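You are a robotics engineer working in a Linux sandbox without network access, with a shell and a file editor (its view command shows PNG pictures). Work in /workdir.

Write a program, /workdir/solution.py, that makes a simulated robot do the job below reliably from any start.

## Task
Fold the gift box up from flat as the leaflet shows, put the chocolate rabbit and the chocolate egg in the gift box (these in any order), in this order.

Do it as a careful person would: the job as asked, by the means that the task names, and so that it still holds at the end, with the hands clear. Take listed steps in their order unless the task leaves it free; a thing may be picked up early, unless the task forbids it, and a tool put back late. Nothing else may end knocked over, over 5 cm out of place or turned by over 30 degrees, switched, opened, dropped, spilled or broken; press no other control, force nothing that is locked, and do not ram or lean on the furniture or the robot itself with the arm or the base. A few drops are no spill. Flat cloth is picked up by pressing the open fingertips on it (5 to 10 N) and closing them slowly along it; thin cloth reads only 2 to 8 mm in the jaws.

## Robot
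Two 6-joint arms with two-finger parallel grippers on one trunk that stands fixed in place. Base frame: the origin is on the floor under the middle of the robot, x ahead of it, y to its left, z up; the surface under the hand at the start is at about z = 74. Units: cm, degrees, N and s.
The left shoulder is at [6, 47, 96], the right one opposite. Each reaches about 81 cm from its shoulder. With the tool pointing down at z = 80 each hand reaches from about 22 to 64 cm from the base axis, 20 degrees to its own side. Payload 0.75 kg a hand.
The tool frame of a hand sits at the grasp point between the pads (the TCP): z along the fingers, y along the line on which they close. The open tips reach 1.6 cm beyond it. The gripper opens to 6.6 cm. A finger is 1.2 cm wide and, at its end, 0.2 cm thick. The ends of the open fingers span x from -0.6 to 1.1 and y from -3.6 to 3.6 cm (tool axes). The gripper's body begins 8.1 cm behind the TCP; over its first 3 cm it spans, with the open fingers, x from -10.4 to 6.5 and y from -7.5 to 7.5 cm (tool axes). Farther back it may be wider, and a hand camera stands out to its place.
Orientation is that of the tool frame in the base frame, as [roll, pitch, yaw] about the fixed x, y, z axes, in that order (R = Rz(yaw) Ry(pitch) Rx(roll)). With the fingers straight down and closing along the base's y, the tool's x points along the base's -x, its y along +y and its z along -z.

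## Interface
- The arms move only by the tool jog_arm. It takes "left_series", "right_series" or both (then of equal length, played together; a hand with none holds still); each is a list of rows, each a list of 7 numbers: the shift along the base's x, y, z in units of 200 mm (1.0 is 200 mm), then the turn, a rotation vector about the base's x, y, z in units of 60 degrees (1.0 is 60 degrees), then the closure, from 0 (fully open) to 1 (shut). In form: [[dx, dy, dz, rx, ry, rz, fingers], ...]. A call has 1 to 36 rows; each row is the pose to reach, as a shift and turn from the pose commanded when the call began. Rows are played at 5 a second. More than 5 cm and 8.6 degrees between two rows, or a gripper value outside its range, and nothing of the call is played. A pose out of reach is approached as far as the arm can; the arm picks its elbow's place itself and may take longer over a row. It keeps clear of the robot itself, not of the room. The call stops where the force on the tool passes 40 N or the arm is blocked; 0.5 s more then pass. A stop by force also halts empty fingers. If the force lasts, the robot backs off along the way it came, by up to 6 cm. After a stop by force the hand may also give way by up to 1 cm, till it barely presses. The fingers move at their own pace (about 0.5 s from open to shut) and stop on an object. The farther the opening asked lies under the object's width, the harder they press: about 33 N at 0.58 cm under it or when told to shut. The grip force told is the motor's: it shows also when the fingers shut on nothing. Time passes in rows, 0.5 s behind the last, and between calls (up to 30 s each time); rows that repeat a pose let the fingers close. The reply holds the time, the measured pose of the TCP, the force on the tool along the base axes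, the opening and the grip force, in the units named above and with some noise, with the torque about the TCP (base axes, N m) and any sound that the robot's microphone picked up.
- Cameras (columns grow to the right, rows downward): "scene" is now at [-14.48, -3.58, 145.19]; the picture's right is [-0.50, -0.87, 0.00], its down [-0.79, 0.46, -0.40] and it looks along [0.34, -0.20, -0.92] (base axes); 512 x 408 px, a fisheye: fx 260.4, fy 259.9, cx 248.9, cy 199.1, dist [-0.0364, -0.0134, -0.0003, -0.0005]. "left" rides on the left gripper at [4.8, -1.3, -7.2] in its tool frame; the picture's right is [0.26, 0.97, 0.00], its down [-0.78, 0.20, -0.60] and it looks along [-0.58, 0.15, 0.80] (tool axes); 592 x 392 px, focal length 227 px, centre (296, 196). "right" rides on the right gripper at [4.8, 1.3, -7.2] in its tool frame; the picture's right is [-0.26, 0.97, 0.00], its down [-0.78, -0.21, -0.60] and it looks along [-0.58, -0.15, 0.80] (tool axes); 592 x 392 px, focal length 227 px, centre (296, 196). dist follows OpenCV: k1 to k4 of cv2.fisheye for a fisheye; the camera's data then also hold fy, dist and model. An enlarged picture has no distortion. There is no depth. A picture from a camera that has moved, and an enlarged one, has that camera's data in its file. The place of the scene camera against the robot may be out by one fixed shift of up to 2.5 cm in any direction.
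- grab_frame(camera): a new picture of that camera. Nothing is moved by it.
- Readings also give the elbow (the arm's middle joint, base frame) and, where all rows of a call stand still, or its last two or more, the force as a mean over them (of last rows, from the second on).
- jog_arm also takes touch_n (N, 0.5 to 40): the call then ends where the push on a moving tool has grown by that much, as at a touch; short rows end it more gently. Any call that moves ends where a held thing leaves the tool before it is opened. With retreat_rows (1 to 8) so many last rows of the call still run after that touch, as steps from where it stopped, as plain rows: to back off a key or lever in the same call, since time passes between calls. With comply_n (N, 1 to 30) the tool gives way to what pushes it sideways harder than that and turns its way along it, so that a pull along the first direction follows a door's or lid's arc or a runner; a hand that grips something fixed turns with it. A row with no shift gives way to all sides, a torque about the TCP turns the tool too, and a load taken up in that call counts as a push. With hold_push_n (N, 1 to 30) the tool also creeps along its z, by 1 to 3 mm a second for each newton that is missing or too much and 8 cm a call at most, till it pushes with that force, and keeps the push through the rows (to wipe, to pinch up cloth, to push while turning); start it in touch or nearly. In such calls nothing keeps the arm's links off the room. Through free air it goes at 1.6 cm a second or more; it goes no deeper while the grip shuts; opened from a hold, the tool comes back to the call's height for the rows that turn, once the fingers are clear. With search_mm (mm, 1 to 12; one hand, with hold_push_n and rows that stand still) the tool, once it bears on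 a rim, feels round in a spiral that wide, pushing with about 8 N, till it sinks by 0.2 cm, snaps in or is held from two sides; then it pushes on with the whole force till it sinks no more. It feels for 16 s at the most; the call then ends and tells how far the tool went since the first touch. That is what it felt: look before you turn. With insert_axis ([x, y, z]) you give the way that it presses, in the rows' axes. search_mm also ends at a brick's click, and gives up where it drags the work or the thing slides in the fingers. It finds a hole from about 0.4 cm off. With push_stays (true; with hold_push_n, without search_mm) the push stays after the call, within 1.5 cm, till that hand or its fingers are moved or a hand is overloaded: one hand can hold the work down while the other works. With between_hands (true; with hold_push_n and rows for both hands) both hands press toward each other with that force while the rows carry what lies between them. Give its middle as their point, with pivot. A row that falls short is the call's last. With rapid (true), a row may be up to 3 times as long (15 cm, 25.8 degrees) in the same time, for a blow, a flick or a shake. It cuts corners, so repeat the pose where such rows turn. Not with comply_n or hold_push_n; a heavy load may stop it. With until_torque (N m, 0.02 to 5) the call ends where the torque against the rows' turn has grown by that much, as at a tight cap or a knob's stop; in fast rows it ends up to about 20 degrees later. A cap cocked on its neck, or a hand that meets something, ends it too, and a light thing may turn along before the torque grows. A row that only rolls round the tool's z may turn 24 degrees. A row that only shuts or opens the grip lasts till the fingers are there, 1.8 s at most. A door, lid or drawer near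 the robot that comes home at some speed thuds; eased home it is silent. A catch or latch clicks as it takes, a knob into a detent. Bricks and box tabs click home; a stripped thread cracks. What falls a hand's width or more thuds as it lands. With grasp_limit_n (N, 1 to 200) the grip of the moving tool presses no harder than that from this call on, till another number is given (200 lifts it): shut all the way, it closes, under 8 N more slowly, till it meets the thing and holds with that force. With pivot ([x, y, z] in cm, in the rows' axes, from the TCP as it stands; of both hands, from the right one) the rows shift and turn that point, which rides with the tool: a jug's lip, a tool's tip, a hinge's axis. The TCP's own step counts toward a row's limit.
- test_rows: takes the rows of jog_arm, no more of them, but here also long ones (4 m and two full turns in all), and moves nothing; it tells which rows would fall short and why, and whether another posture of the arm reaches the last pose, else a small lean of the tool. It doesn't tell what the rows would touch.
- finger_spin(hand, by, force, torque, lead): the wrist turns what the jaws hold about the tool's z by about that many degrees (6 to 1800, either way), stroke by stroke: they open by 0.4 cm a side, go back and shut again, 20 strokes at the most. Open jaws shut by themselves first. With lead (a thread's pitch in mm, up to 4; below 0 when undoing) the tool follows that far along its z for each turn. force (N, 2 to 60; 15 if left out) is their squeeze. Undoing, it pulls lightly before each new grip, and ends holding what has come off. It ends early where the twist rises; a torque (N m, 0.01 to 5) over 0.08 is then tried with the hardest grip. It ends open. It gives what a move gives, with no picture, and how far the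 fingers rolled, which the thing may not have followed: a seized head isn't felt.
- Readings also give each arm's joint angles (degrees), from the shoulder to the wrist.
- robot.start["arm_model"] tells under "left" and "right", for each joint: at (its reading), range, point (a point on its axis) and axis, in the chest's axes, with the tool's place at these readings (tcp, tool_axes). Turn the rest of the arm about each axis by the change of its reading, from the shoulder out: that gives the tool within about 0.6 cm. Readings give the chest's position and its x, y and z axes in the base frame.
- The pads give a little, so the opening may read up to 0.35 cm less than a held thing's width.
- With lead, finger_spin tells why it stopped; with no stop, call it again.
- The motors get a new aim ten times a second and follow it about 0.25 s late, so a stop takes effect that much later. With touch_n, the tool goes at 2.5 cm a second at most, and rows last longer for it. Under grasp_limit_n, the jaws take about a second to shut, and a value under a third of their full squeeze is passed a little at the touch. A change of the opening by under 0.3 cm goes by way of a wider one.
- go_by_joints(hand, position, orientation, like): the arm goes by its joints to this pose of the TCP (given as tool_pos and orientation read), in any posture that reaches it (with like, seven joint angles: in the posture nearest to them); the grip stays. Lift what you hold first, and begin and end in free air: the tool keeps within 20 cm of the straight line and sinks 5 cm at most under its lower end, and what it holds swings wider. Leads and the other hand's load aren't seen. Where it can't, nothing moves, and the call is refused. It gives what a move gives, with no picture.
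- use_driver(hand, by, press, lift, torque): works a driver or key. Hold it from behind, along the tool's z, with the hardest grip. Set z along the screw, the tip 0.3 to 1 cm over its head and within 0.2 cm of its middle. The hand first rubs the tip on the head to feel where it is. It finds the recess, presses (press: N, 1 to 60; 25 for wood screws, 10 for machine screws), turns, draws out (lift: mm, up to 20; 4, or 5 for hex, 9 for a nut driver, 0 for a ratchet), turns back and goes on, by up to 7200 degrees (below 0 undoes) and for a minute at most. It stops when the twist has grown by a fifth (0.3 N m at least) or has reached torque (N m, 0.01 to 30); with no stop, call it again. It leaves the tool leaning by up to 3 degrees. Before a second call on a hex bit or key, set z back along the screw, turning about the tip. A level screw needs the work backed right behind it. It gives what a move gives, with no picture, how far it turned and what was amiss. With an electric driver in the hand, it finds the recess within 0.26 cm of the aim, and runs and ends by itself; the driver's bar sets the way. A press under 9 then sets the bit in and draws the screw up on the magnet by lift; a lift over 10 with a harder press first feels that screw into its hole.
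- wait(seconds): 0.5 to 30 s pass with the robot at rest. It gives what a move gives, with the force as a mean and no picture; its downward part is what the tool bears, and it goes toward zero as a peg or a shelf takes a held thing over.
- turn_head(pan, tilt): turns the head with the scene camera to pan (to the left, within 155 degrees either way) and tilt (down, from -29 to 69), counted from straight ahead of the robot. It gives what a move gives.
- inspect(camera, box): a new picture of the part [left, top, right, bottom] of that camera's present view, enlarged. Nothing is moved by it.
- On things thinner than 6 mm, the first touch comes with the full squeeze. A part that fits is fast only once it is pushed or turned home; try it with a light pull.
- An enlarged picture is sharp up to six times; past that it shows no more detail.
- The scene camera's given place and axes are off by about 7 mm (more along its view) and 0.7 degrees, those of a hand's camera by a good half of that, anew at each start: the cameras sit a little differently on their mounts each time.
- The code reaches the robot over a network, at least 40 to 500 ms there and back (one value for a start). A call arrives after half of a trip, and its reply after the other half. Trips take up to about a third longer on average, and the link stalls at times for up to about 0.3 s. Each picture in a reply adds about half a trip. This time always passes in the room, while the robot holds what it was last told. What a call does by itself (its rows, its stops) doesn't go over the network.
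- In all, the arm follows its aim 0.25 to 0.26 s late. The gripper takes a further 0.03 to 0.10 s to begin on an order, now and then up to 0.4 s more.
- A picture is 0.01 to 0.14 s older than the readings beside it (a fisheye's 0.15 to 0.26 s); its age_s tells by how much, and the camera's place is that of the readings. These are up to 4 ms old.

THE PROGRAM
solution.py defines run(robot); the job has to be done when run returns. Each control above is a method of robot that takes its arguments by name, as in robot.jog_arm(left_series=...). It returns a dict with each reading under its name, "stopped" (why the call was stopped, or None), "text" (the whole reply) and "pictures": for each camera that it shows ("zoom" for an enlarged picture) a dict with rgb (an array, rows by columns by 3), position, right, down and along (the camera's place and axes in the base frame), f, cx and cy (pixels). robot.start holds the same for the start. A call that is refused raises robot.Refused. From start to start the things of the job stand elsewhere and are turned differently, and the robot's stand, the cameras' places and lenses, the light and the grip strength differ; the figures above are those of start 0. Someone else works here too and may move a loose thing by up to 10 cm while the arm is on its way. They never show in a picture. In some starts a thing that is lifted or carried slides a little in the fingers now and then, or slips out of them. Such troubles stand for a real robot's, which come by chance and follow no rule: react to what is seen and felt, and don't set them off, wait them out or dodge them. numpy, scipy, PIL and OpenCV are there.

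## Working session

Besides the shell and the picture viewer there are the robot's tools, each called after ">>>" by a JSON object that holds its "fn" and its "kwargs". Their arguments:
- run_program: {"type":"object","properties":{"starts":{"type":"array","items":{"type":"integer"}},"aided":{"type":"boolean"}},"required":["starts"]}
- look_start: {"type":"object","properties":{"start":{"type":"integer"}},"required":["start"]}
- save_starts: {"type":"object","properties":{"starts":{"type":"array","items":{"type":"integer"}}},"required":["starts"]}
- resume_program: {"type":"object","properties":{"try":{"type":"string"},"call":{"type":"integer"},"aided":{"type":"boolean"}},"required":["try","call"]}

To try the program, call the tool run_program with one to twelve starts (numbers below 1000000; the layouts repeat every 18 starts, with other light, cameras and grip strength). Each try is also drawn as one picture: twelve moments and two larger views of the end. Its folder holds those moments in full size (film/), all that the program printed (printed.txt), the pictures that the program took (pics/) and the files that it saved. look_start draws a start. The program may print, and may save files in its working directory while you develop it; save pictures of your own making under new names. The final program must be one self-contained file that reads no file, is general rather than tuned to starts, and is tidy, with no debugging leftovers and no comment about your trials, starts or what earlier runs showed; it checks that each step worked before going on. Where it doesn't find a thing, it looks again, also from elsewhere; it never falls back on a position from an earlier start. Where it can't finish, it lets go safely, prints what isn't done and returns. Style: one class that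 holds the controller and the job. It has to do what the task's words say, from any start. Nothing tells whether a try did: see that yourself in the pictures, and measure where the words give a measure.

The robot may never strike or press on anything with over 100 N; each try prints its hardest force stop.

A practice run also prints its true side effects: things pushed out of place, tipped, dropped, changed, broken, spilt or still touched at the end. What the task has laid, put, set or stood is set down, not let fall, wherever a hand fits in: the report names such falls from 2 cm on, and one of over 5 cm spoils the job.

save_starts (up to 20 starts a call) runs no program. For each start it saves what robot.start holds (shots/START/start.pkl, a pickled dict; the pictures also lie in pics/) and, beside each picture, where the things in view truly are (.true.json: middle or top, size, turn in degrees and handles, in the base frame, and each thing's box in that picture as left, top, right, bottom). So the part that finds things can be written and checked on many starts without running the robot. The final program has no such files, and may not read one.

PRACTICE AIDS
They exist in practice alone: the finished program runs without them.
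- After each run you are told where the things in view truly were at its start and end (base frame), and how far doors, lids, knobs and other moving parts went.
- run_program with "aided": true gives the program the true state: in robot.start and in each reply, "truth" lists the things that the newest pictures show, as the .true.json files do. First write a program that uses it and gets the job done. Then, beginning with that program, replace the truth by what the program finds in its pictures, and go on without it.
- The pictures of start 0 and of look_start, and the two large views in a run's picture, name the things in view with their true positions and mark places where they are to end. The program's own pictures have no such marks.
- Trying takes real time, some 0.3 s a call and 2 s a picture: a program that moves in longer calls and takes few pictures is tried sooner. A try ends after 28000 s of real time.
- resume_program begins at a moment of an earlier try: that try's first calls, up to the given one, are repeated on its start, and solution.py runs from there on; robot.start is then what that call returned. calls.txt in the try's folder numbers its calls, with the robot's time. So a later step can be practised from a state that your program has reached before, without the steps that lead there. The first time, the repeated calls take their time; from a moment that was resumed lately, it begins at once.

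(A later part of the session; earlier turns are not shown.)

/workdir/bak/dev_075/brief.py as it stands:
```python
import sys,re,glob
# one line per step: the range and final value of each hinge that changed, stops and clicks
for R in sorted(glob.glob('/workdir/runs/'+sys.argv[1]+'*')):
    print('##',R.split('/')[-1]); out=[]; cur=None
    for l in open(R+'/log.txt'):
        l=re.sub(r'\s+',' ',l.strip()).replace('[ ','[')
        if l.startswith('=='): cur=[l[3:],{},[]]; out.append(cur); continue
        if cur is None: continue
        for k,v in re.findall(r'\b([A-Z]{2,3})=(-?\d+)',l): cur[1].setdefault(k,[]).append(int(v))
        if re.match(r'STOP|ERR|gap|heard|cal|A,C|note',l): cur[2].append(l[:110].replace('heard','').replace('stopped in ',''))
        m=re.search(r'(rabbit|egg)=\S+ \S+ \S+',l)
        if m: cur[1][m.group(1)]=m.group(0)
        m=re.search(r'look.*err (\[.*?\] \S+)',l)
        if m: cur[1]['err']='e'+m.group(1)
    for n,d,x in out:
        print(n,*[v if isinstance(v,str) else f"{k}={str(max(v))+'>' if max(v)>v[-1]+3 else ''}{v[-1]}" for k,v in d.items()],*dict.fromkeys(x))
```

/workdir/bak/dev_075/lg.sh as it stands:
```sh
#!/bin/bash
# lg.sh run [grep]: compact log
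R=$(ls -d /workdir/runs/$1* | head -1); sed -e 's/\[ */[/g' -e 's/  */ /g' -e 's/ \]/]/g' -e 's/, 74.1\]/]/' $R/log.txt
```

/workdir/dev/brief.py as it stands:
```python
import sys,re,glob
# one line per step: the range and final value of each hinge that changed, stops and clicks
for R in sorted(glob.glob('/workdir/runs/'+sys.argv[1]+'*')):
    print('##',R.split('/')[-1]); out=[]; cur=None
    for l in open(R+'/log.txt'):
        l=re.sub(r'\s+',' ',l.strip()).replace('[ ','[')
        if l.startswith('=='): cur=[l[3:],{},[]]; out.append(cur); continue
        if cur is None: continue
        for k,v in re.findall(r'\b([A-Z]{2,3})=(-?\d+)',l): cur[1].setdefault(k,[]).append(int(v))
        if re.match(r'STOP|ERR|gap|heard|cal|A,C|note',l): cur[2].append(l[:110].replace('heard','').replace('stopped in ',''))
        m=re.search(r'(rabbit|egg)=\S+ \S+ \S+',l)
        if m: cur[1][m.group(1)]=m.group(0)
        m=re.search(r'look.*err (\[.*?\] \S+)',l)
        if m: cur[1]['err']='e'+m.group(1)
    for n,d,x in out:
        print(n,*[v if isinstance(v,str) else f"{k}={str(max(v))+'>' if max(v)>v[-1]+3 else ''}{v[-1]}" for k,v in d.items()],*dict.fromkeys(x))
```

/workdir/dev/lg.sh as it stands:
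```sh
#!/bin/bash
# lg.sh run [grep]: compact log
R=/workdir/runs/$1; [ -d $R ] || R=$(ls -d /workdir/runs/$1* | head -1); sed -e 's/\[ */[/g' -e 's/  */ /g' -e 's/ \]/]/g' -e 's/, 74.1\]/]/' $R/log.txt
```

```bash
cd /workdir; cat dev/p2_see.py; ls runs | tail -30
```

```text
# ---------------------------------------------------------------- the folds

def panels(folds):
    """The corners of the blank's panels in the box frame, each with the number of its shade, from back to front.

    The folds are named ("wall", k), ("ear", k, side), ("end", k) and ("flap", k) in the hands' own coordinates.
    """
    def sheet(shade, k, origin, across, along, outline):
        return shade, (origin + np.array(outline) @ [across, along] + Z * CARD / 2) * [k, k, 1]

    def rectangle(shade, k, origin, across, along, length, half):
        return sheet(shade, k, origin, across, along, [(0, -half), (length, -half), (length, half), (0, half)])

    low, high = [rectangle(1, 1, -HALF_WIDTH * X, X, Y, 2 * HALF_WIDTH, HALF_LENGTH)], []
    for k in SIDES:
        end, flap = folds["end", k], folds["end", k] + folds["flap", k]
        up = Y * cos(end) + Z * sin(end)
        low.append(rectangle(1 if end < 25 else 6 + k, k, HALF_LENGTH * Y, up, X, WALL, 6.35))
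        (low if flap < 25 else high).append(rectangle(
            7 + k, k, HALF_LENGTH * Y + WALL * up, Y * cos(flap) + Z * sin(flap), X, 5.3, HALF_WIDTH))
    walls = {}
    for k in SIDES:
        angle, shade = folds["wall", k], 3 + k
        up, inward = X * cos(angle) + Z * sin(angle), Z * cos(angle) - X * sin(angle)
        walls[k] = [rectangle(shade, k, HALF_WIDTH * X, up, Y, 4.7, 9)]
        for end in SIDES:
            ear = folds["ear", end, end * k]
            walls[k].append(sheet(shade, k, HALF_WIDTH * X + 9 * end * k * Y, up,
                                  Y * end * k * cos(ear) + inward * sin(ear), EAR))
    return low + walls[LEFT] + high + walls[RIGHT]


def measure_folds(picture, middle, yaw, folds):
    """The fold angles at which the panels explain a scene picture best.

    A low panel and a steep one can show alike, so a fold that is expected to be low is only searched there.
    """
    card, light = card_mask(picture), np.log(colours(picture)[1])
    card = cv2.morphologyEx(card.astype(np.uint8), cv2.MORPH_CLOSE, np.ones((3, 3))).ravel() > 0
    light, axes = light.ravel()[card], turn(Z * yaw)

    def misfit(trial):
        shades = np.zeros(picture["rgb"].shape[:2], np.uint8)
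        for shade, corners in panels(trial):
            pixels = (16 * project(picture, middle + corners @ axes.T)).astype(np.int32)
            cv2.fillConvexPoly(shades, pixels, shade, shift=4)
        shades = shades.ravel()
        inside = shades[card]
        counts, sums, squares = (np.bincount(inside, weights, 9)[1:] for weights in (None, light, light ** 2))
        spread = squares - sums ** 2 / np.maximum(counts, 1)
        return np.count_nonzero((shades > 0) != card) + 3 * spread.sum()

    for _ in range(2):
        for name in [name for name in folds if name[0] != "flap"]:
            if name[0] == "end":
                ends, most = ((20, 40, 55, 75, 90), 180) if folds[name] else ((0,), 110)
                trials = [{name: a, ("flap", name[1]): b} for a in ends for b in range(0, most + 1, 5)]
            elif name[0] == "wall":
                trials = [{name: a} for a in (range(0, 36) if folds[name] < 36 else range(36, 95, 2))]
            else:
                trials = [{name: a} for a in range(-45, 31 if folds[name] < 45 else 121, 15)]
            folds = min(({**folds, **trial} for trial in trials), key=misfit)
    return folds


# ---------------------------------------------------------------- the chocolates

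def chocolate_blobs(picture):
    """The pixels of each patch that is redder than the mat, the chocolates it may be, and if mat lies around it."""
    red, green, blue = np.log(colours(picture, 0.6))
    bluest = blue - red > np.percentile(blue - red, 70)
    redder, bluer, lighter = (layer - np.median(layer[bluest]) for layer in (red - green, blue - green, green))
    mat = (np.abs(redder) < 0.15) & (np.abs(bluer) < 0.15) & (lighter > -1.1)
    # The first test tells chocolate from wood, the second from the card whose colour it takes on in the box.
    for mask in (redder + 0.5 * bluer > 0.14, redder + 0.25 * bluer > 0.27):
        labels, _ = ndimage.label(ndimage.binary_opening(mask, iterations=2))
        for label in np.flatnonzero(np.bincount(labels.ravel())[1:] > 150) + 1:
            blob = ndimage.binary_fill_holes(labels == label)
            ray = on_level(picture, np.argwhere(blob).mean(0)[::-1], 2) - picture["position"]
            depth = ndimage.distance_transform_edt(blob) - ndimage.distance_transform_edt(~blob)
            depth *= np.linalg.norm(ray) / picture["f"]
            if depth.max() < 0.9 or np.linalg.norm(ray[:2]) > -1.5 * ray[2]:
                continue
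            cores, count = ndimage.label(depth > 1.4)
            parts, on_mat = [blob], mat[(depth < 0) & (depth > -1.5)].mean() > 0.35
            if count == 2:  # perhaps both chocolates, side by side
                nearest = cores[tuple(ndimage.distance_transform_edt(cores == 0, return_indices=True)[1])]
                parts += [blob & (nearest == core) for core in (1, 2)]
            for part in parts:
                brown = np.median(bluer[part]) < -0.24 * np.median(redder[part])
                names = ("rabbit", "egg") if brown else ("egg", "rabbit")
                yield np.argwhere(part)[:, ::-1], names if part is blob else names[:1], on_mat


def placed_balls(thing):
    """The balls that make up a chocolate where it rests, and the point to grip it by."""
    balls, rests = CHOCOLATES[thing.name]
    roll, grip = rests[thing.rest]
    points = np.vstack([balls[:, :3], grip]) @ turn(Y * roll).T @ turn(Z * (thing.yaw + 90 * bool(roll))).T
    points += np.r_[thing.place - points[-1, :2], TABLE - (points[:-1, 2] - balls[:, 3]).min()]
    return np.c_[points[:-1], balls[:, 3]], points[-1]


def fit_chocolate(picture, pixels, name):
    """The rest, place and yaw (of the line to grip along) in which a chocolate covers the given pixels best."""
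    span, seen = np.ptp(pixels, axis=0).max(), on_level(picture, pixels, 2)[:, :2].mean(0)
    corner, window = pixels.min(0) - span // 2, np.zeros((2 * span + 2, 2 * span + 2), np.uint8)
    window[tuple((pixels - corner).T[::-1])] = 1

    def drawn(rest, x):
        balls, _ = placed_balls(SimpleNamespace(name=name, rest=rest, place=x[:2], yaw=20 * x[2]))
        sizes = balls[:, 3] * picture["f"] / ((balls[:, :3] - picture["position"]) @ picture["along"]).clip(1)
        image = np.zeros_like(window)
        for centre, size in zip(16 * (project(picture, balls[:, :3]) - corner), 16 * sizes):
            cv2.circle(image, centre.astype(int).tolist(), int(size), 1, -1, shift=4)
        return image

    def misfit(x, rest):
        image = drawn(rest, x)
        return np.count_nonzero(image ^ window) / np.count_nonzero(image | window)

    starts = []
    for rest, yaw in product(range(len(CHOCOLATES[name][1])), range(0, 360, 20)):
        x = np.r_[seen, yaw / 20]
        shown = np.argwhere(drawn(rest, x))[:, ::-1] + corner
        x[:2] += seen - on_level(picture, shown, 2)[:, :2].mean(0) if len(shown) else 0
        starts.append((misfit(x, rest), rest, x))
    things = []
    for _, rest, x in sorted(starts, key=lambda start: start[0])[:4]:
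        fit = minimize(misfit, x, (rest,), "Nelder-Mead",
                       options=dict(initial_simplex=x + 0.4 * np.eye(4, 3, -1), xatol=0.02, fatol=0.002))
        things.append(SimpleNamespace(name=name, rest=rest, place=fit.x[:2], yaw=20 * fit.x[2], misfit=fit.fun))
    return min(things, key=lambda thing: thing.misfit)


def find_chocolates(picture, box):
    """The chocolates that a picture seems to show on the mat or the box, the best fit first."""
    fits, found = [], []
    for pixels, names, on_mat in chocolate_blobs(picture):
        seen = on_level(picture, pixels, 2)[:, :2]
        small, large = np.sqrt(np.linalg.eigvalsh(np.cov(seen.T)).clip(0))
        if (0.8 < small < 2.6 and large < 6.5 and np.all(np.abs(seen.mean(0) - (45, 0)) < (30, 57))
                and (on_mat or np.linalg.norm(seen.mean(0) - box[:2]) < 22)):
            for name in names:
                fits.append(fit_chocolate(picture, pixels, name))
                fits[-1].misfit += 0.06 * (name != names[0])
    for thing in sorted(fits, key=lambda thing: thing.misfit):
        if thing.misfit < 0.35 and all(np.linalg.norm(thing.place - other.place) > 3.5 for other in found):
            found.append(thing)
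    return found
071_start8
072_start3
073_start3
074_start3
075_start1
075_start12
075_start3
075_start8
076_start8
077_start1
078_start1
079_start1
080_start1
081_start1
082_start1
083_start1
084_start12
084_start16
084_start8
084_start9
085_start16
086_start16
087_start12
087_start4
087_start6
087_start9
088_start12
088_start13
088_start2
088_start6
```

```bash
cd /workdir; python3 dev/brief.py 088 | cut -c1-220
```

```text
## 088_start12
survey[] #0 egg=[22.0, -33.0, 75.5]-137,0 e[-0.1 1.5] 0.6
calibrate[] #8 e[-0.2 -0.4] 0.6
park['egg'] #34
pick['egg'] #36 egg=[36.2, -32.2, 77.0]-134,1
put['egg', 0] #48 egg=[36.2, -32.0, 75.5]-134,0 e[-0.2 -0.4] 0.6
park['rabbit'] #57
pick['rabbit'] #59 rabbit=[36.2, 41.1, 79.8]-14,2
put['rabbit', 0] #67 rabbit=[35.6, 41.0, 77.9]-14,0 e[-0.2 -0.4] 0.6
drag[] #76 e[-0.4 -0.3] 0.4
crease[1] #87 ERR crease a hand fell short of its pose
back_off[] #94 e[-0.4 -0.3] 0.5
drag[] #103 e[-0.4 -0.2] 0.7
crease[-1] #114 e[-0.4 -0.3] 0.3
crease[-1] #137 BW=0 FW=8>0 e[-0.4 -0.3] 0.4
crease[-1] #160 FW=19>2 BW=5>0 e[-0.4 -0.2] 0.7
crease[-1] #183 FW=37>12 BW=1 LOW=2 ROW=2 e[-0.4 -0.3] 0.9
raise_wall[-1] #206 BW=0 e[-0.5 -0.3] 0.3
drag[] #230 ROW=0 LOW=0 e[-0.4 -0.2] 0.8
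raise_wall[-1] #241 e[-0.4 -0.3] 1.3
raise_wall[-1] #265 e[-0.4 -0.3] 1.0
drag[] #289 e[-0.4 -0.3] 0.7
raise_wall[-1] #300 e[-0.4 -0.3] 0.7
back_off[] #323
raise_wall[-1] #330 BW=0 FW=16 e[-0.4 -0.2] 0.9
drag[] #354 e[-0.4 -0.2] 0.3
raise_wall[-1] #365 e[-0.4 -0.3] 1.0
drag[] #389 e[-0.4 -0.3] 0.9
raise_wall[-1] #400 e[-0.4 -0.3] 1.1
drag[] #424 e[-0.4 -0.2] 0.6
drag[] #435 e[-0.4 -0.2] 1.1
raise_wall[-1] #446 e[-0.4 -0.3] 1.2
back_off[] #469
raise_wall[-1] #476 e[-0.4 -0.3] 1.1
drag[] #500 e[-0.4 -0.3] 0.7
raise_wall[-1] #511 e[-0.4 -0.3] 0.4
raise_wall[-1] #535 e[-0.4 -0.3] 0.4
drag[] #559 e[-0.3 -0.3] 1.0
raise_wall[-1] #570 BW=0 e[-0.4 -0.2] 1.1
back_off[] #593
## 088_start13
survey[] #0 egg=[47.4, -25.8, 75.5]107,0 e[-0.6 1.2] 0.7
calibrate[] #7 e[0. 0.] 0.8
park['egg'] #33
pick['egg'] #35 egg=[45.9, -28.6, 77.1]109,0
put['egg', 0] #43 egg=[45.8, -28.7, 75.5]109,0 e[0. 0.] 0.8
park['rabbit'] #52
pick['rabbit'] #54 rabbit=[46.5, 40.6, 79.6]-166,0
put['rabbit', 0] #70 rabbit=[45.9, 40.5, 77.9]-166,0 e[0. 0.] 0.8
drag[0] #79 e[-0. -0.] 1.1
crease[1] #90 FW=39>13 BW=5>1 LOW=2 ROW=2 e[-0. -0.] 0.6
drag[] #113 LOW=0 ROW=0 e[-0.1 -0.1] 0.3
crease[-1] #124 BW=32>10 FW=28>16 LOW=2 ROW=2 e[-0.1 -0. ] 0.9
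raise_wall[-1] #147 FW=145>89 LFE=-19 RFE=-19 e[-0.1 -0.1] 0.6
drag[0] #171 LOW=0 ROW=0 e[-0.1 -0.1] 0.7
raise_wall[1] #182 BW=144>91 LBE=-21>-26 RBE=-21>-26 e[-0.1 -0. ] 0.9
drag[1, 0] #206 e[0. -0.] 0.5
loosen_flap[1] #217 FW=89 LIW=13>3 LOW=23>8 LWT=15>3
bend_flap[1] #232 LOW=5 LIW=15>3 LWT=73>37 e[-0. 0.] 1.0
loosen_flap[-1] #255 FW=89 RIW=27>12 ROW=14>0 RWT=15>4
bend_flap[-1] #270 RIW=34>14 RWT=50>24 e[0. -0.1] 0.7
fold_ears[1, [1, -1]] #293 LWT=33 LBE=1>-10 LOW=5 BW=136>91 FW=75 e[-0. -0.1] 0.4
drag[1, 0] #323 LOW=5 e[-0. 0.] 1.2
fold_ears[1, [1, -1]] #334 LBE=-1>-11 LOW=4 BW=135>91 LWT=33 e[-0. 0.] 0.8
drag[1, 0] #364 LOW=5 e[-0. -0.] 1.1
fold_ears[1, [1, -1]] #375 LBE=0>-9 LOW=4 BW=136>91 e[0. 0.] 0.4
drag[1, 0] #404 LOW=5 e[-0. -0.] 1.1
fold_ears[1, [1, -1]] #415 LBE=0>-9 LOW=4 BW=130>91 LWT=34 e[0. 0.] 1.1
back_off[] #443
drag[1, 0] #450 LOW=5 e[0. 0.] 0.4
fold_ears[1, [1, -1]] #461 LWT=33 LBE=0>-9 LOW=4 BW=136>91 e[0. -0.] 0.8
drag[1, 0] #491 LOW=5 e[-0. 0.] 1.0
fold_ears[1, [1, -1]] #502 LBE=-2>-9 LOW=4 BW=136>91 e[0. 0.] 0.7
drag[1, 0] #532 LOW=5 e[-0. -0.] 0.4
fold_ears[1, [1, -1]] #543 LBE=0>-9 LOW=4 BW=136>91 LWT=34 e[-0. -0.] 1.3
drag[1, 0] #572 LOW=5 e[0. 0.] 0.5
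fold_ears[1, [1, -1]] #583 LWT=32 LBE=0>-9 LOW=4 BW=136>91 e[0. 0.] 0.4
back_off[] #612
drag[1, 0] #619 LOW=5 e[0. -0.] 0.8
fold_ears[1, [1, -1]] #630 LBE=0>-9 LOW=4 BW=136>91 LWT=35 e[-0.1 -0. ] 0.8
drag[1, 0] #659 LOW=5 e[-0. 0.] 0.9
fold_ears[1, [1, -1]] #670 LWT=32 LBE=1>-8 LOW=4 BW=135>91 e[0. -0.] 0.9
drag[1, 0] #700 LOW=5 e[0. -0.] 0.9
fold_ears[1, [1, -1]] #711 LBE=-1>-8 LOW=4 BW=136>91 LWT=34 e[-0. 0.] 0.5
drag[1, 0] #740 LOW=5 e[-0. -0.] 1.0
fold_ears[1, [1, -1]] #751 LBE=0>-10 LOW=4 BW=136>91 e[-0. -0.1] 0.6
back_off[] #779
## 088_start2
survey[] #0 egg=[31.7, -37.2, 75.5]-152,0 e[0. -1.5] -0.1
calibrate[] #8 e[0. -0.4] -0.2
park['rabbit'] #34
pick['rabbit'] #36 rabbit=[47.0, 42.6, 79.6]-31,1
put['rabbit', 0] #44 rabbit=[46.8, 42.6, 78.0]-31,2 e[0. -0.4] -0.2
drag[0] #53 e[0. -0.5] -0.1
drag[0] #64 e[0.1 -0.4] 0.0
crease[1] #75 BW=33>9 FW=5>1 LOW=2 ROW=2 e[0.1 -0.4] -0.4
drag[0] #98 LOW=0 ROW=0 e[0. -0.5] -0.6
crease[-1] #109 BW=27>14 FW=33>10 LOW=2 ROW=2 e[0.1 -0.4] -0.6
raise_wall[-1] #132 BW=146>89 LOW=0 ROW=0 LBE=-22 RBE=-22 e[0. -0.5] -0.2
drag[0] #156 e[0. -0.5] 0.0
raise_wall[1] #167 FW=143>88 LFE=-18 RFE=-18 e[-0. -0.5] -0.3
drag[1, 0] #191 e[-0. -0.4] -0.1
loosen_flap[1] #202 BW=91 RIW=17>6 ROW=20>6 RWT=13>1
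bend_flap[1] #217 ROW=3 RIW=20>5 RWT=72>36 e[0. -0.5] 0.1
loosen_flap[-1] #240 STOP row 3 (right hand): the force on the tool passed its limit at 40 N (the readings are from afte ERR loosen_flap row 3 (right hand): the force on the tool passed its limit at 40 N (the readings ar
back_off[] #248 BW=76
back_off[] #264
loosen_flap[-1] #271 FW=86 LBE=-20 RBE=-19
bend_flap[-1] #286 ERR bend_flap the box has moved
back_off[] #294 e[0.1 -0.5] -0.5
park['rabbit'] #303
pick['rabbit'] #305 rabbit=[46.7, 46.6, 79.7]-28,0
put['rabbit', 0] #313 rabbit=[46.6, 46.6, 77.9]-28,0 e[0.1 -0.5] -0.6
drag[1, 0] #322 ROW=4 e[0. -0.4] -0.7
loosen_flap[-1] #333 BW=89 STOP row 3 (right hand): the force on the tool passed its limit at 40 N (the readings are from afte ERR loosen_flap row 3 (right hand): the force on the tool passed its limit at 40 N (the readi
back_off[] #341 BW=76
back_off[] #357
loosen_flap[-1] #364
bend_flap[-1] #379 BW=74 LBE=-18 ERR bend_flap the box has moved
back_off[] #387 e[0.1 -0.6] 0.1
drag[1, 0] #396 ROW=4 e[-0. -0.5] -0.6
loosen_flap[-1] #407 BW=91 LIW=11>1 LOW=22>7 LWT=12>1
bend_flap[-1] #422 LOW=5 e[0. -0.4] -0.2
fold_ears[1, [1, -1]] #445 RFE=-1>-7 ROW=4 FW=132>88 BW=87 RBE=-22 e[-0. -0.5] -0.2
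drag[1, 0] #475 LOW=4 ROW=4 e[0. -0.5] -0.6
fold_ears[1, [1, -1]] #486 RFE=1>-6 ROW=4 FW=118>88 e[0.1 -0.5] -0.2
drag[1, 0] #516 LOW=3 ROW=4 e[-0. -0.5] 0.1
fold_ears[1, [1, -1]] #527 RWT=35 RFE=0>-6 ROW=4 FW=124>88 LOW=5 e[0. -0.4] -0.6
drag[1, 0] #557 LOW=3 ROW=4 e[0. -0.4] -0.0
fold_ears[1, [1, -1]] #568 RFE=1>-6 ROW=4 FW=120>88 LOW=5 e[0.1 -0.4] -0.1
back_off[] #597
## 088_start6
survey[] #0 egg=[43.3, -30.4, 75.5]-151,0 e[1.6 0. ] 0.0
calibrate[] #8 e[-0.1 -0.1] 0.0
park['rabbit'] #34
pick['rabbit'] #36 rabbit=[46.0, 40.5, 79.7]50,0
put['rabbit', 0] #52 rabbit=[46.0, 40.6, 77.9]50,0 e[-0.1 -0.1] 0.0
drag[0] #61 e[-0.2 -0.3] 0.6
crease[1] #72 FW=33>9 BW=5>1 e[-0.2 -0.3] 0.1
drag[0] #95 e[-0.2 -0.2] 0.2
crease[-1] #106 BW=33>10 FW=25>13 LOW=2 e[-0.2 -0.2] 0.5
raise_wall[-1] #129 FW=144>88 LFE=-17 RFE=-17 e[-0.2 -0.3] 0.1 gap -0.2
drag[0] #153 LOW=0 e[-0.2 -0.2] -0.2
raise_wall[1] #164 BW=141>87 LBE=-13 RBE=-13 e[-0.2 -0.3] 0.5
drag[1, 0] #188 e[-0.2 -0.2] -0.1
loosen_flap[1] #199 FW=88 LIW=14>1 LOW=17>3 LWT=17>4 LBE=-13
bend_flap[1] #214 LOW=0 LIW=12>-1 LWT=81>42 BW=85 e[-0.1 -0.2] 0.2
loosen_flap[-1] #237 FW=93>88 RIW=16>4 ROW=16>2 RWT=19>6 RBE=-14
bend_flap[-1] #252 ROW=0 RWT=70>36 RIW=17>4 e[-0.1 -0.2] -0.2
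fold_ears[1, [1, -1]] #275 LWT=31 LBE=2>-5 BW=132>87 RBE=-13 LOW=2 ROW=2 e[-0.2 -0.2] 0.7
drag[1, 0] #305 LOW=2 ROW=0 e[-0.2 -0.2] -0.2
fold_ears[1, [1, -1]] #316 LBE=2>-6 BW=135>87 LOW=2 ROW=2 FW=60 RFE=-8 STOP row 9 (left hand): the force on the tool passed its limit at 43 N (the readings are from after ERR fold_ears row 9 (left hand): the force on the
back_off[] #333 FW=71 RFE=-13 e[-0.2 -0.2] 0.4
drag[1, 0] #342 ROW=0 LOW=2 FW=73 e[-0.2 -0.2] 0.5
fold_ears[1, [1, -1]] #353 LBE=-4 BW=133>87 ROW=2 e[-0.2 -0.2] -0.2
drag[1, 0] #382 LOW=0 ROW=0 e[-0.2 -0.2] 0.6
fold_ears[1, [1, -1]] #393 LOW=2 BW=130>87 LBE=0>-5 ROW=2 e[-0.2 -0.2] 0.2
back_off[] #421
drag[1, 0] #428 LOW=2 ROW=0 e[-0.1 -0.2] 0.2
fold_ears[1, [1, -1]] #439 LBE=-3 BW=132>87 ROW=2 e[-0.2 -0.2] -0.0
drag[1, 0] #468 LOW=2 ROW=0 e[-0.2 -0.2] 0.6
fold_ears[1, [1, -1]] #479 LBE=-3 BW=132>87 ROW=2 e[-0.2 -0.2] 0.7
drag[1, 0] #508 LOW=2 ROW=0 e[-0.1 -0.2] 0.4
fold_ears[1, [1, -1]] #519 LBE=-3 BW=132>87 ROW=2 e[-0.2 -0.2] 0.4
drag[1, 0] #548 LOW=2 ROW=0 e[-0.1 -0.2] 0.1
fold_ears[1, [1, -1]] #559 BW=134>87 LBE=0>-5 LOW=2 ROW=2 e[-0.2 -0.2] 0.3
back_off[] #587
drag[1, 0] #594 LOW=2 ROW=0 e[-0.1 -0.2] 0.4
fold_ears[1, [1, -1]] #605 LBE=-3 BW=132>87 ROW=2 e[-0.2 -0.2] 0.1
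drag[1, 0] #634 LOW=2 ROW=0 e[-0.2 -0.2] 0.4
fold_ears[1, [1, -1]] #645 BW=130>87 LBE=-3 ROW=2 e[-0.2 -0.2] 0.1
drag[1, 0] #674 LOW=2 ROW=0 e[-0.2 -0.2] 0.1
fold_ears[1, [1, -1]] #685 BW=132>87 LBE=-3 ROW=2 e[-0.1 -0.3] 0.3
drag[1, 0] #714 LOW=2 ROW=0 e[-0.2 -0.2] -0.1
fold_ears[1, [1, -1]] #725 BW=133>87 LBE=-1>-5 ROW=2 LOW=2 e[-0.2 -0.2] 0.2
back_off[] #753
```

```bash
cd /workdir; python3 dev/brief.py 084 | cut -c1-200 | grep -v "^drag" | head -120
```

```text
## 084_start12
survey[] #0 egg=[22.0, -33.0, 75.5]-137,0 e[-0.1 1.4] 0.6
calibrate[] #8 e[-0.2 -0.4] 0.6
park['egg'] #33
pick['egg'] #35 egg=[36.3, -32.1, 77.1]-137,1
put['egg', 0] #47 egg=[36.4, -31.8, 75.5]-137,1 e[-0.2 -0.4] 0.6
park['rabbit'] #56
pick['rabbit'] #58 rabbit=[36.2, 41.1, 79.8]-12,1
put['rabbit', 0] #66 rabbit=[35.5, 41.1, 77.9]-12,0 e[-0.2 -0.4] 0.6
crease[1] #86 BW=37>12 FW=7>1 LOW=1 ROW=2 e[-0.4 -0.3] 0.9
crease[-1] #120 BW=26>16 FW=31>9 ROW=2 e[-0.4 -0.3] 0.6
raise_wall[-1] #143 BW=146>88 LBE=-17 RBE=-17 e[-0.5 -0.3] 1.3 gap -0.4 gap -0.2
raise_wall[1] #189 FW=143>88 LFE=-17 RFE=-17 e[-0.4 -0.3] 0.8 gap -0.2 gap -0.1
back_off[] #220 e[-0.4 -0.3] 0.6
loosen_flap[1] #240 RIW=22>8 ROW=11>0 RWT=17>5
bend_flap[1] #255 RIW=24>6 RWT=82>40 e[-0.3 -0.3] 1.1
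loosen_flap[-1] #280 LIW=16>4 LOW=10>0 LWT=19>6
bend_flap[-1] #295 LIW=17>3 LWT=82>39 e[-0.3 -0.3] 0.4 gap -0.3
loosen_flap[-1] #320 LIW=6 LOW=1 LWT=55>50
bend_flap[-1] #335 LWT=106>62 LIW=12>6 e[-0.4 -0.3] 0.4 gap -0.2
fold_ears[1, [1, -1]] #360 ERR fold_ears the box has moved
back_off[] #368 e[-0.3 -0.2] 0.3
fold_ears[1, [1, -1]] #378 ERR fold_ears the box has moved
back_off[] #386 e[-0.3 -0.3] 0.3
fold_ears[1, [1, -1]] #396 RFE=164>72 FW=79>71 RBE=163>90 BW=78 LFE=-12 e[-0.4 -0.3] 0.3
fold_ears[-1, [-1, 1]] #425 FW=92>88 LFE=1>-6 LWT=60>48 LIW=4 e[-0.3 -0.3] 0.7
back_off[] #509 e[-0.3 -0.3] 0.9
back_off[] #573 e[-0.4 -0.2] 0.6
back_off[] #637 e[-0.4 -0.3] 0.4
back_off[] #645
## 084_start16
survey[] #0 egg=[47.8, -29.1, 75.5]99,0 e[-0.4 -0.9] 0.1
calibrate[] #8 e[-0.3 0.3] 0.1
park['rabbit'] #33
pick['rabbit'] #35 rabbit=[37.5, 40.5, 79.6]-59,2
put['rabbit', 0] #43 rabbit=[37.3, 40.8, 77.9]-58,0 e[-0.3 0.3] 0.1
crease[1] #63 BW=5>1 FW=34>10 ROW=2 e[-0.4 0.2] 0.0
crease[-1] #97 BW=31>9 FW=22>14 e[-0.4 0.2] 0.1
raise_wall[-1] #120 FW=140>85 LFE=-8 RFE=-8 e[-0.4 0.2] 0.1 gap -0.3
raise_wall[1] #155 BW=141>86 LBE=-12 RBE=-12 e[-0.4 0.2] 0.1
loosen_flap[1] #190
bend_flap[1] #205 LBE=-10 RBE=-10 e[-0.4 0.2] -0.4
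loosen_flap[1] #230
bend_flap[1] #245 e[-0.4 0.2] 0.0
loosen_flap[1] #270
bend_flap[1] #285 e[-0.4 0.2] 0.6
loosen_flap[1] #310
bend_flap[1] #325 e[-0.4 0.2] 0.0
back_off[] #349
## 084_start8
survey[] #0 egg=[49.3, -38.0, 75.5]-99,0 e[-1.7 0.8] 0.1
calibrate[] #8 e[0. -0.] 0.1
park['rabbit'] #33
pick['rabbit'] #35 rabbit=[46.5, 41.7, 79.8]-30,1
put['rabbit', 0] #43 rabbit=[46.4, 41.5, 77.9]-30,0 e[0. -0.] 0.1
crease[1] #74 BW=33>8 FW=5>1 LOW=2 ROW=2 e[0. -0.] 0.1
back_off[] #104 e[-0. 0.] 0.6
crease[-1] #113 BW=21>13 FW=31>9 e[0.1 -0. ] 0.4
raise_wall[-1] #136 BW=142>87 LBE=-13 RBE=-13 e[-0. -0.] -0.0 gap -0.3
raise_wall[1] #182 FW=143>88 LFE=-18 RFE=-18 e[-0. -0.] 0.1 gap -0.2 gap -0.3
loosen_flap[1] #217 RIW=27>9 RWT=20>6
bend_flap[1] #232 RIW=25>8 RWT=73>35 e[0. -0.] -0.2 gap -0.2
loosen_flap[-1] #257 LIW=18>5 LWT=26>9
bend_flap[-1] #272 LWT=82>39 LIW=16>3 e[-0. -0.] 0.5
fold_ears[1, [1, -1]] #297 RFE=167>73 FW=79>71 RBE=163>90 BW=93>76 LFE=-14 e[-0. -0.] 0.6
fold_ears[-1, [-1, 1]] #326 FW=82>76 LFE=166>72 BW=89>77 LBE=162>89 e[0.1 -0. ] 0.5
right_walls[-1] #355 BW=89 FW=87 LBE=106>89 LFE=109>92 e[0. -0.1] 0.6
curl_flap[1] #377 RIW=18>12 RWT=144>87 ROW=6>0 RFE=99>92 RBE=99>90 BW=87 e[0.1 -0. ] 0.5
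lift_end[1] #408 RIW=10 RWT=82>69 ROW=45>20
roll_end[1] #414 ROW=89 RWT=100>91 RBE=97>90 RFE=97>90 RIW=70
latch[1] #426 RIW=110>96 ROW=90 RWT=84 e[0.1 0. ] 0.2 : click, click
curl_flap[-1] #437 LWT=147>88 RIW=95 LIW=12>6 LOW=0 LBE=96>89 LFE=96>92 e[-0. -0.] 0.3
lift_end[-1] #468 LWT=85>72 LIW=5 LOW=43>19
roll_end[-1] #474 LOW=89 LWT=99>91 LIW=71 LFE=90 STOP row 5 (right hand): the held thing left the tool; the commanded pose is now the measured one
latch[-1] #487 LIW=109>96 LWT=82 e[0. -0.] 0.1 : click, click
stow['egg'] #500
pick['egg'] #500 egg=[37.1, -2.8, 82.1]-90,1
put['egg'] #510 egg=[37.1, -2.9, 75.8]-90,0
stow['rabbit'] #521
pick['rabbit'] #521 rabbit=[37.6, 5.4, 85.1]1,4
put['rabbit'] #531 rabbit=[37.8, 5.8, 78.2]0,0
stow['rabbit'] #540
pick['rabbit'] #540 rabbit=[37.5, 4.1, 85.2]-1,0
put['rabbit'] #571 rabbit=[37.3, 4.6, 78.3]-1,0
stow['rabbit'] #580
pick['rabbit'] #580 rabbit=[37.8, 4.6, 85.2]-10,0
put['rabbit'] #604 rabbit=[37.7, 4.8, 78.2]-10,1
stow['rabbit'] #613
pick['rabbit'] #613 ERR pick the rabbit is not where it seemed to be ERR stow the rabbit is not where it seemed to be
back_off[] #635
## 084_start9
survey[] #0 egg=[59.6, -42.6, 75.5]-170,0 e[0.3 -0.1] -1.1
calibrate[] #8 ERR calibrate the left hand does not reach that far
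back_off[] #12
```

```bash
cd /workdir; dev/lg.sh 088_start6 | awk '/== loosen_flap\[1\]/{f=1} f' | head -110 | cut -c1-170
```

```text
== loosen_flap[1] #199
#200 l[0.2 15.2 10.9] e[0.2 0.2 -0.1] F14 w6.6 r[-0.2 11. 11.1] e[-0.2 -0. 0.1] F15 w0.0
#201 glance [0. 0.] err [-0.2 -0.2] 
#202 l[-2.1 20.9 1.5] e[0.4 0.3 -0.] F8 w6.6
#203 r[6.2 -2.2 6.] e[-0.2 -0.2 -0.] F7 w4.0
#204 glance [-0. -0.] err [-0.2 -0.2] 
#205 r[6.3 -2. 2.5] e[-0.1 -0. -0.1] F5 w4.0
#206 r[6.3 -2. 2.5] e[-0.1 0. -0.1] F2 w0.2
#207 l[-2.5 20.5 0.3] e[0. 0. 0.3] F21 w6.6 FW=90
#208 l[-2.5 20.5 0.3] e[0. 0. 0.2] F23 w6.5
#209 r[6.4 -2.1 4.8] e[0. -0.1 0.3] F9 w0.2 box=[36.0, 1.9, 75.4]-91,11 FW=79
#210 l[-2.5 18.9 0.1] e[0. 0.2 -0.2] F19 w6.6
#211 r[6.6 -1.6 2.4] e[0.2 0.4 -0.2] F20 w0.2 box=[35.9, 1.4, 74.2]-91,0 FW=91 LIW=3 LOW=6 LWT=3
#212 l[-2.4 15.9 2.2] e[0.1 -0.5 0.3] F11 w6.6 r[6.6 -1.6 2.4] e[0.2 0.4 -0.2] F19 w0.2 LBE=-15 LIW=14 LOW=17 LWT=17
#213 l[-2.5 19.2 3.1] e[-0. -0.3 -0.1] F18 w6.6 r[6.5 -1.7 2.4] e[0.1 0.3 -0.2] F14 w0.2 LBE=-13 LIW=1 LOW=3 LWT=4
#214 r[6.5 -1.7 2.5] e[0.1 0.3 -0.1] F2 w3.0 FW=88
== bend_flap[1] #214
#215 l[-2.5 19.4 8.] e[0. -0.1 0.] F12 w6.6 r[6.2 -2.1 8.4] e[-0.2 -0.1 0.4] F9 w3.0
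#216 l[0.1 20.6 1.3] e[0.1 -0. -0.2] F7 w2.1
#217 r[-0.1 -10.5 1.8] e[-0.1 0.1 0.3] F21 w0.0
#218 r[-0.3 -10.7 0.7] e[-0.3 -0.1 0.3] F23 w0.0
#219 r[-0.3 -10.7 0.6] e[-0.3 -0.1 0.2] F11 w0.0 LOW=0
#220 r[-0.3 -10.6 0.6] e[-0.3 -0. -0.] F31 w0.0
#221 r[-0.3 -10.6 0.7] e[-0.3 -0. 0.] F22 w0.0
#222 glance [-0.4 -0.4] err [-0.1 -0.2] 
#223 l[-0.2 20.4 0.] e[-0.2 -0. -0.] F8 w2.1
#224 l[-0.3 20.4 -0.1] e[-0.3 -0. -0.2] F11 w2.1
#225 l[-0.1 18.6 0.4] e[-0.1 0.1 0.1] F16 w2.2 LIW=6 LWT=10
#226 l[-0.1 18. 1.7] e[-0.1 -0.1 0.1] F13 w2.2 LIW=12 LWT=18
#227 l[-0.1 17.3 2.6] e[-0.1 0. 0.] F13 w2.2 LOW=2 LWT=30
#228 l[-0. 16.4 3.3] e[-0. 0.1 0.1] F13 w2.2 LWT=45
#229 l[-0.1 15.4 3.4] e[-0.1 0. 0.1] F18 w2.2 LWT=61
#230 l[-0.1 14.3 3.4] e[-0.1 -0.1 0.1] F18 w2.2 LWT=81
#232 l[0. 21. 4.1] e[0. -0. 0.1] F17 w2.1 BW=85 LIW=-1 LWT=42
#233 l[-0. 21. 4.1] e[-0. 0. 0.1] F17 w2.1 r[-0.6 -10.8 0.7] e[-0.2 0.1 0.] F5 w0.0 LOW=0
#234 l[0.1 21. 9.2] e[0.1 0. 0.2] F12 w2.1 r[-0.5 -11. 9.2] e[-0.1 -0. 0.2] F8 w0.0
#235 l[0.5 23.9 14.4] e[-0. 0.1 0.4] F10 w2.1 r[-1. 18.2 14.2] e[-0.1 -0. 0.2] F9 w0.0
#236 look [35.7 1.1] -0.8 scale 0.998 err [-0.1 -0.2] 0.2 
 folds w86 w88 e0 e0 f45 f0 e-15 e-15 e-15 e-15
#237 egg r0 [43. -30.] y120 m0.05 true [43.3, -30.4] -151.0
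#237 rabbit r0 [45.8 40.] y50 m0.08 true [46.0, 40.7] 50.0
== loosen_flap[-1] #237
#238 r[0.3 15. 11.] e[0.3 -0. -0.] F10 w6.6 l[-0.2 10.9 11.1] e[-0.2 -0.1 0.1] F16 w0.0
#239 glance [0. 0.] err [-0.1 -0.2] 
#240 r[2.5 20.8 1.1] e[0. 0.2 -0.4] F7 w6.6
#241 l[-6.5 -2. 6.3] e[-0.1 0. 0.3] F7 w4.0
#242 glance none err [-0.1 -0.2] 
#243 l[-6.4 -2. 2.6] e[-0. -0. 0.] F7 w4.0
#244 l[-6.5 -1.9 2.5] e[-0.1 0.1 -0.1] F12 w0.2 FW=92
#245 r[2.7 20.7 0.2] e[0.2 0.2 0.1] F22 w6.6
#246 r[2.7 20.6 0.2] e[0.2 0.1 0.1] F14 w6.6
#247 l[-6.6 -2. 4.3] e[-0.2 -0. -0.2] F12 w0.2 box=[35.4, 1.2, 75.0]-91,8 FW=84
#248 r[2.5 19. 0.1] e[-0. 0.3 -0.2] F17 w6.6
#249 l[-6.5 -1.9 2.5] e[-0.1 0.1 -0.1] F23 w0.2 box=[35.5, 1.4, 74.2]-91,0 FW=93 RIW=2 ROW=4 RWT=3
#250 r[2.3 15.8 2.4] e[-0.2 -0.6 0.6] F10 w6.6 l[-6.5 -1.9 2.5] e[-0.1 0.1 -0.1] F21 w0.2 RBE=-14 RIW=16 ROW=16 RWT=19
#251 r[2.3 19.4 3.4] e[-0.2 -0.1 0.2] F15 w6.6 l[-6.5 -1.9 2.5] e[-0.1 0.1 -0.1] F10 w0.2 RIW=4 ROW=2 RWT=6
#252 l[-6.5 -1.9 2.4] e[-0.1 0.1 -0.2] F8 w3.0 FW=88
== bend_flap[-1] #252
#253 l[-6.4 -2.1 7.9] e[-0. -0.1 -0.1] F10 w3.0 r[2.4 19.6 8.4] e[-0.1 0.1 0.4] F10 w6.6
#254 r[0.1 20.5 1.3] e[0.1 -0.1 -0.2] F6 w2.2
#255 l[0.2 -10.6 1.8] e[0.2 0. 0.3] F22 w0.0
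#256 l[0.2 -10.7 0.5] e[0.2 -0.1 0.1] F23 w0.0
#257 l[0.2 -10.7 0.4] e[0.2 -0.1 -0.] F15 w0.0 ROW=0
#258 l[0.2 -10.7 0.6] e[0.2 -0.1 0.] F27 w0.0
#259 l[0.2 -10.7 0.6] e[0.2 -0.1 0.] F17 w0.0
#260 glance none err [0.2 -0.4] 
#261 r[0.1 20.3 0.1] e[0.1 -0.1 0.] F15 w2.2
#262 r[0.1 20.3 0.1] e[0.1 -0.1 0.] F9 w2.1
#263 r[0. 18.5 0.5] e[0. -0. 0.2] F16 w2.2 RWT=8
#264 r[-0. 17.9 2.] e[-0. -0.2 0.4] F11 w2.2 RIW=14 RWT=18
#265 r[-0.1 17.2 2.9] e[-0.1 -0.1 0.3] F11 w2.3 RIW=17 RWT=28
#266 r[-0.1 16.1 3.6] e[-0.1 -0.2 0.4] F12 w2.3 RWT=43
#267 r[0.1 15.3 3.5] e[0.1 -0.1 0.2] F14 w2.3 RIW=16 RWT=54
#268 r[0. 14.3 3.5] e[0. -0.1 0.2] F18 w2.3 RWT=70
#270 r[-0.1 20.9 4.4] e[-0.1 -0.1 0.4] F16 w2.3 RIW=4 RWT=36
#271 l[0.1 -10.7 0.7] e[0.1 -0.1 0.1] F22 w0.0 r[-0. 20.9 4.4] e[-0. -0.1 0.4] F15 w2.3
#272 l[0. -10.9 8.9] e[0. -0.3 -0.1] F10 w0.0 r[-0.3 20.7 9.4] e[-0.3 -0.3 0.4] F10 w2.3
#273 l[0.3 23.9 14.] e[-0.2 -0. 0.] F17 w0.0 r[-1.2 17.9 14.2] e[-0.1 -0.2 0.2] F10 w2.3
#274 look [35.3 1.2] -0.2 scale 0.999 err [-0.1 -0.2] -0.2 
 folds w86 w88 e0 e0 f45 f45 e-15 e-15 e-15 e-15
#275 egg r0 [43. -30.] y121 m0.05 true [43.3, -30.4] -151.0
#275 rabbit r0 [45.8 39.9] y51 m0.13 true [46.0, 40.7] 50.0
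== fold_ears[1, [1, -1]] #275
#276 l[-0. 14.8 10.8] e[-0. -0.2 -0.2] F17 w3.6 r[-0.1 10.8 11.2] e[-0.1 -0.2 0.2] F14 w0.0
#277 glance [0. 0.] err [-0.1 -0.2] 
#278 r[0.1 2.9 2.1] e[0.1 -0.1 0.6] F6 w0.0
#279 r[0.1 3. 0.5] e[0.1 -0. 0.1] F14 w0.0
#280 r[0. 2.9 0.5] e[0. -0.1 0.1] F12 w0.0
#281 r[0. 2.9 0.5] e[0. -0.1 -0.] F22 w0.0
#282 r[0.1 2.9 0.5] e[0.1 -0.1 -0.] F17 w0.0
#283 glance [0. 0.1] err [-0.2 -0.2] 
#284 l[0.1 13.9 7.9] e[0.1 -0.1 -0.1] F12 w3.6 LWT=31
#285 l[9.3 12.9 1.2] e[-0. 0.1 -0.2] F8 w3.6
#286 l[6.3 12.9 1.4] e[0. -0. 0.] F18 w3.6 LBE=2
#287 l[5.2 12.6 1.7] e[1. 0.4 0.3] F25 w3.7 box=[35.2, 1.5]-88,0 BW=104 LBE=0 RBE=-13
#288 l[3.7 10.1 2.1] e[0.8 -0.2 0.7] F22 w3.6 BW=132 LBE=-2 LWT=28
#289 l[4.8 6.2 1.8] e[0.8 -0.1 0.4] F17 w3.6 BW=115 LBE=-5 LWT=31
#290 l[5.4 5.6 1.5] e[0.3 -0.2 0.1] F17 w3.6 BW=95
#292 l[2.9 12.5 7.8] e[-0. 0. -0.2] F10 w3.6 box=[34.3, 1.6]-81,0 BW=87 LOW=2 ROW=2
#293 l[-9.4 12.8 1.2] e[-0.1 0. -0.2] F8 w3.6
#294 l[-6.2 12.5 1.6] e[0.1 -0.4 0.2] F18 w3.6
#295 l[-4. 11.9 1.4] e[0.2 -0.3 0.] F15 w3.6
#296 l[-2.9 10.2 1.4] e[0. -0.1 0.] F16 w3.6
#297 l[-4. 6.1 1.5] e[0. -0.2 0.1] F19 w3.6
#298 l[-5. 5.6 1.4] e[0.1 -0.2 -0.] F17 w3.6
#300 l[-3. 12.4 8.1] e[-0.1 -0.1 0.1] F12 w3.6
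#301 l[-3. 12.3 8.2] e[-0.1 -0.2 0.2] F13 w3.6 r[0. 3. 0.6] e[0. -0. 0.] F7 w0.0
#302 l[-2.9 12.3 9.2] e[0. -0.2 0.2] F12 w3.6 r[-0.3 2.9 9.1] e[-0.3 -0.2 0.1] F8 w0.0
#303 l[1.2 23.5 14.1] e[0.1 -0.2 0.1] F15 w3.6 r[-1.4 18.4 14.2] e[-0.1 0.1 0.2] F15 w0.0
#304 look [34.2 1.4] 9.7 scale 0.999 err [-0.2 -0.2] 0.7 
```

```bash
cd /workdir; dev/lg.sh 088_start2 | awk '/== loosen_flap\[-1\]/{f=1} f' | head -75 | cut -c1-190; cat runs/088_start2/printed.txt | head -20
```

```text
== loosen_flap[-1] #240
#241 r[-0. 14.9 10.8] e[-0. -0.1 -0.2] F13 w6.6 l[0. 11. 11.2] e[0. -0. 0.2] F16 w0.0
#242 glance [-0. -0.] err [-0. -0.5] 
#243 r[2.7 20.7 1.2] e[0.2 0.1 -0.3] F5 w6.6
#244 l[-6.4 -2.1 6.1] e[-0. -0.1 0.1] F7 w4.0
#245 glance none err [-0. -0.5] 
#246 l[-6.4 -2.1 2.7] e[-0. -0.1 0.1] F9 w4.0
#247 l[-6.4 -2.1 2.7] e[0. -0.1 0.1] F6 w0.2 box=[35.5, 1.5]89,0
 STOP stopped in row 3 (right hand): the force on the tool passed its limit at 40 N (the readings are from after the stop); the commanded pose is now the me
#248 r[2.7 20.7 0.7] e[0. 0. 0.] F4 w6.5
ERR loosen_flap stopped in row 3 (right hand): the force on the tool passed its limit at 40 N (the readings are from after the stop); the commanded pose is now the measured one
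== back_off[] #248
#249 r[2.7 20.7 0.8] e[0. -0. 0.] F3 w6.5
#250 r[2.5 20.6 10.4] e[-0.2 -0.1 0.4] F10 w6.5
#251 l[-6.3 -2. 9.9] e[0. 0.1 -0.1] F11 w0.2 box=[35.6, 1.7, 79.9]89,13 BW=76
#252 r[2.5 20.6 10.5] e[-0.3 -0.1 0.5] F9 w6.5
#253 r[2.4 20.5 10.6] e[-0.3 -0.2 0.6] F8 w6.5
#254 l[-6.3 -2.2 10.1] e[0.1 -0.1 0.1] F10 w0.2
#255 l[0.3 23.8 14.1] e[0. -0.1 0.1] F18 w0.2 r[-1.2 17.9 14.6] e[-0.3 -0.2 0.6] F7 w6.5 box=[39.5, 18.8, 87.0]6,18
#257 l[-3.4 37.8 27.] e[0. -0. -0.] F10 w0.2 r[2.3 40. 27.5] e[0.1 -0.1 0.5] F9 w6.5 box=[36.8, 34.2, 97.9]1,27
== back_off[] #264
#265 r[2.3 40.1 27.7] e[0. -0.1 0.7] F6 w6.5
#266 r[2.3 40.1 27.7] e[0. -0. 0.7] F6 w6.5 box=[36.9, 34.2, 98.2]1,27
#267 l[-3.4 37.8 27.2] e[0.1 -0. 0.2] F7 w0.2
#268 r[2.3 40.1 27.8] e[0. -0. 0.8] F5 w6.5
#269 r[2.3 40.1 27.8] e[0. -0. 0.8] F6 w6.5
#270 l[-3.3 37.8 27.3] e[0.1 -0. 0.3] F7 w0.2
#271 egg r0 [31.1 -37.1] y123 m0.06 true [31.7, -37.2] -152.0
#271 rabbit unseen true [46.7, 42.5] -31.0
== loosen_flap[-1] #271
#272 r[0.2 15. 10.8] e[0.2 0. -0.2] F14 w6.5 l[-0.2 11.1 10.9] e[-0.2 0.1 -0.1] F16 w0.2 box=[41.6, 14.8, 80.8]89,15
#273 glance none err [-5.8 -13.6] 
#274 r[2.6 20.7 1.3] e[0.1 0.1 -0.2] F6 w6.5
#275 l[-6.6 -1.9 5.8] e[-0.2 0.1 -0.2] F6 w4.0 box=[41.0, 14.7, 74.2]89,0 FW=86 LBE=-20 RBE=-19
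#276 glance none err [-5.1 -13.6] 
#277 l[-6.5 -2.1 2.7] e[-0.1 -0.1 0.1] F6 w4.0
#278 l[-6.5 -2.1 2.7] e[-0.1 -0.1 0.1] F8 w0.0
#279 r[2.6 20.6 0.8] e[0.1 0.1 0.7] F38 w6.6
#280 r[2.5 20.5 0.8] e[0. 0. 0.7] F33 w6.6
#281 l[-6.4 -2.2 4.6] e[0. -0.2 0.1] F9 w0.0
#282 r[2.4 18.7 0.4] e[-0.1 0. 0.] F15 w6.6
#283 l[-6.9 -1.3 0.9] e[-0.5 0.7 -1.7] F5 w0.0
#284 r[2.3 15.5 2.8] e[-0.2 -0.9 0.9] F9 w6.6 l[-7. -1.4 0.8] e[-0.6 0.6 -1.8] F4 w0.0
#285 r[2.1 19.3 3.7] e[-0.4 -0.2 0.5] F15 w6.6 l[-6.9 -1.3 0.9] e[-0.5 0.7 -1.7] F11 w0.0
#286 l[-6.8 -1.4 1.] e[-0.4 0.6 -1.6] F6 w3.0
== bend_flap[-1] #286
#287 l[-6.3 -2.1 8.] e[0.1 -0.1 -0.] F10 w3.0 r[2.1 19.4 8.5] e[-0.4 -0.1 0.5] F11 w6.6
#288 r[-0.1 20.7 1.6] e[-0.1 0.1 0.1] F7 w2.2
#289 l[0.4 -10.6 1.8] e[0.4 -0. 0.3] F23 w0.0
#290 l[0.5 -10.7 0.9] e[0.5 -0.1 0.4] F11 w0.0
#291 l[0.5 -10.7 0.8] e[0.5 -0.1 0.3] F12 w0.0
#292 l[0.5 -10.6 0.6] e[0.5 -0. -0.] F24 w0.0
#293 l[0.5 -10.6 0.6] e[0.5 -0. 0.] F26 w0.0
#294 glance [5.1 13.] err [0.1 -0.5] FAR
ERR bend_flap the box has moved
== back_off[] #294
#295 r[4. 33.9 1.5] e[-0.3 0.1 -0.] F5 w3.8
#296 r[4. 33.8 10.3] e[-0.2 -0. 0.3] F10 w3.8
#297 l[-4.3 -23.6 9.7] e[0.1 0.2 -0.3] F10 w0.0
#298 r[3.9 33.7 10.4] e[-0.4 -0.1 0.4] F1 w5.2
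#299 r[3.9 33.7 10.4] e[-0.4 -0.1 0.4] F1 w5.2
#300 l[-4.3 -23.7 10.] e[0.1 0.1 0.] F8 w0.0
#301 l[-5. 10.6 14.] e[-0.1 -0. -0.] F11 w0.0 r[3.2 31.2 14.7] e[-0.2 -0.1 0.7] F7 w5.2
#302 look [40.9 14.2] -2.5 scale 1.001 err [0.1 -0.5] -0.5 
 folds w86 w78 e0 e0 f45 f10 e-15 e-15 e-30 e-15
#303 egg r0 [31.1 -37.] y125 m0.06 true [31.7, -37.2] -152.0
#303 rabbit r0 [46.7 41.6] y331 m0.11 true [46.7, 42.5] -31.0
== park['rabbit'] #303
#304 l[-9. 24.4 27.2] e[-0. -0.1 0.2] F11 w0.0 r[5.5 53.4 27.3] e[-0. -0.1 0.3] F9 w5.2
#305 rabbit r0 [46.7 41.7] y330 m0.09 true [46.7, 42.5] -31.0
== pick['rabbit'] #305
 grasp 1 [0. -0.] spin 60 turn 0 room 1.3
#306 l[4.6 27.7 10.6] e[0. -0. -0.2] F7 w6.6
#307 rabbit r0 [46.4 41.2] y328 m0.11 true [46.7, 42.5] -31.0
#308 l[4.2 27.1 9.2] e[-0. -0.1 -0.2] F8 w6.6
trying again: stopped in row 3 (right hand): the force on the tool passed its limit at 40 N (the readings are from after the stop); the commanded pose is now the measured one
Could not fold the ears in: the box is nowhere to be seen.
trying again: the box has moved
trying again: stopped in row 3 (right hand): the force on the tool passed its limit at 40 N (the readings are from after the stop); the commanded pose is now the measured one
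Could not fold the ears in: the box is nowhere to be seen.
trying again: the box has moved
Could not fold the ears in: it did not work in 4 tries.
Not done: fold the ears in; fold and latch the left end; fold and latch the right end; put the egg into the box; put the rabbit into the box.
```

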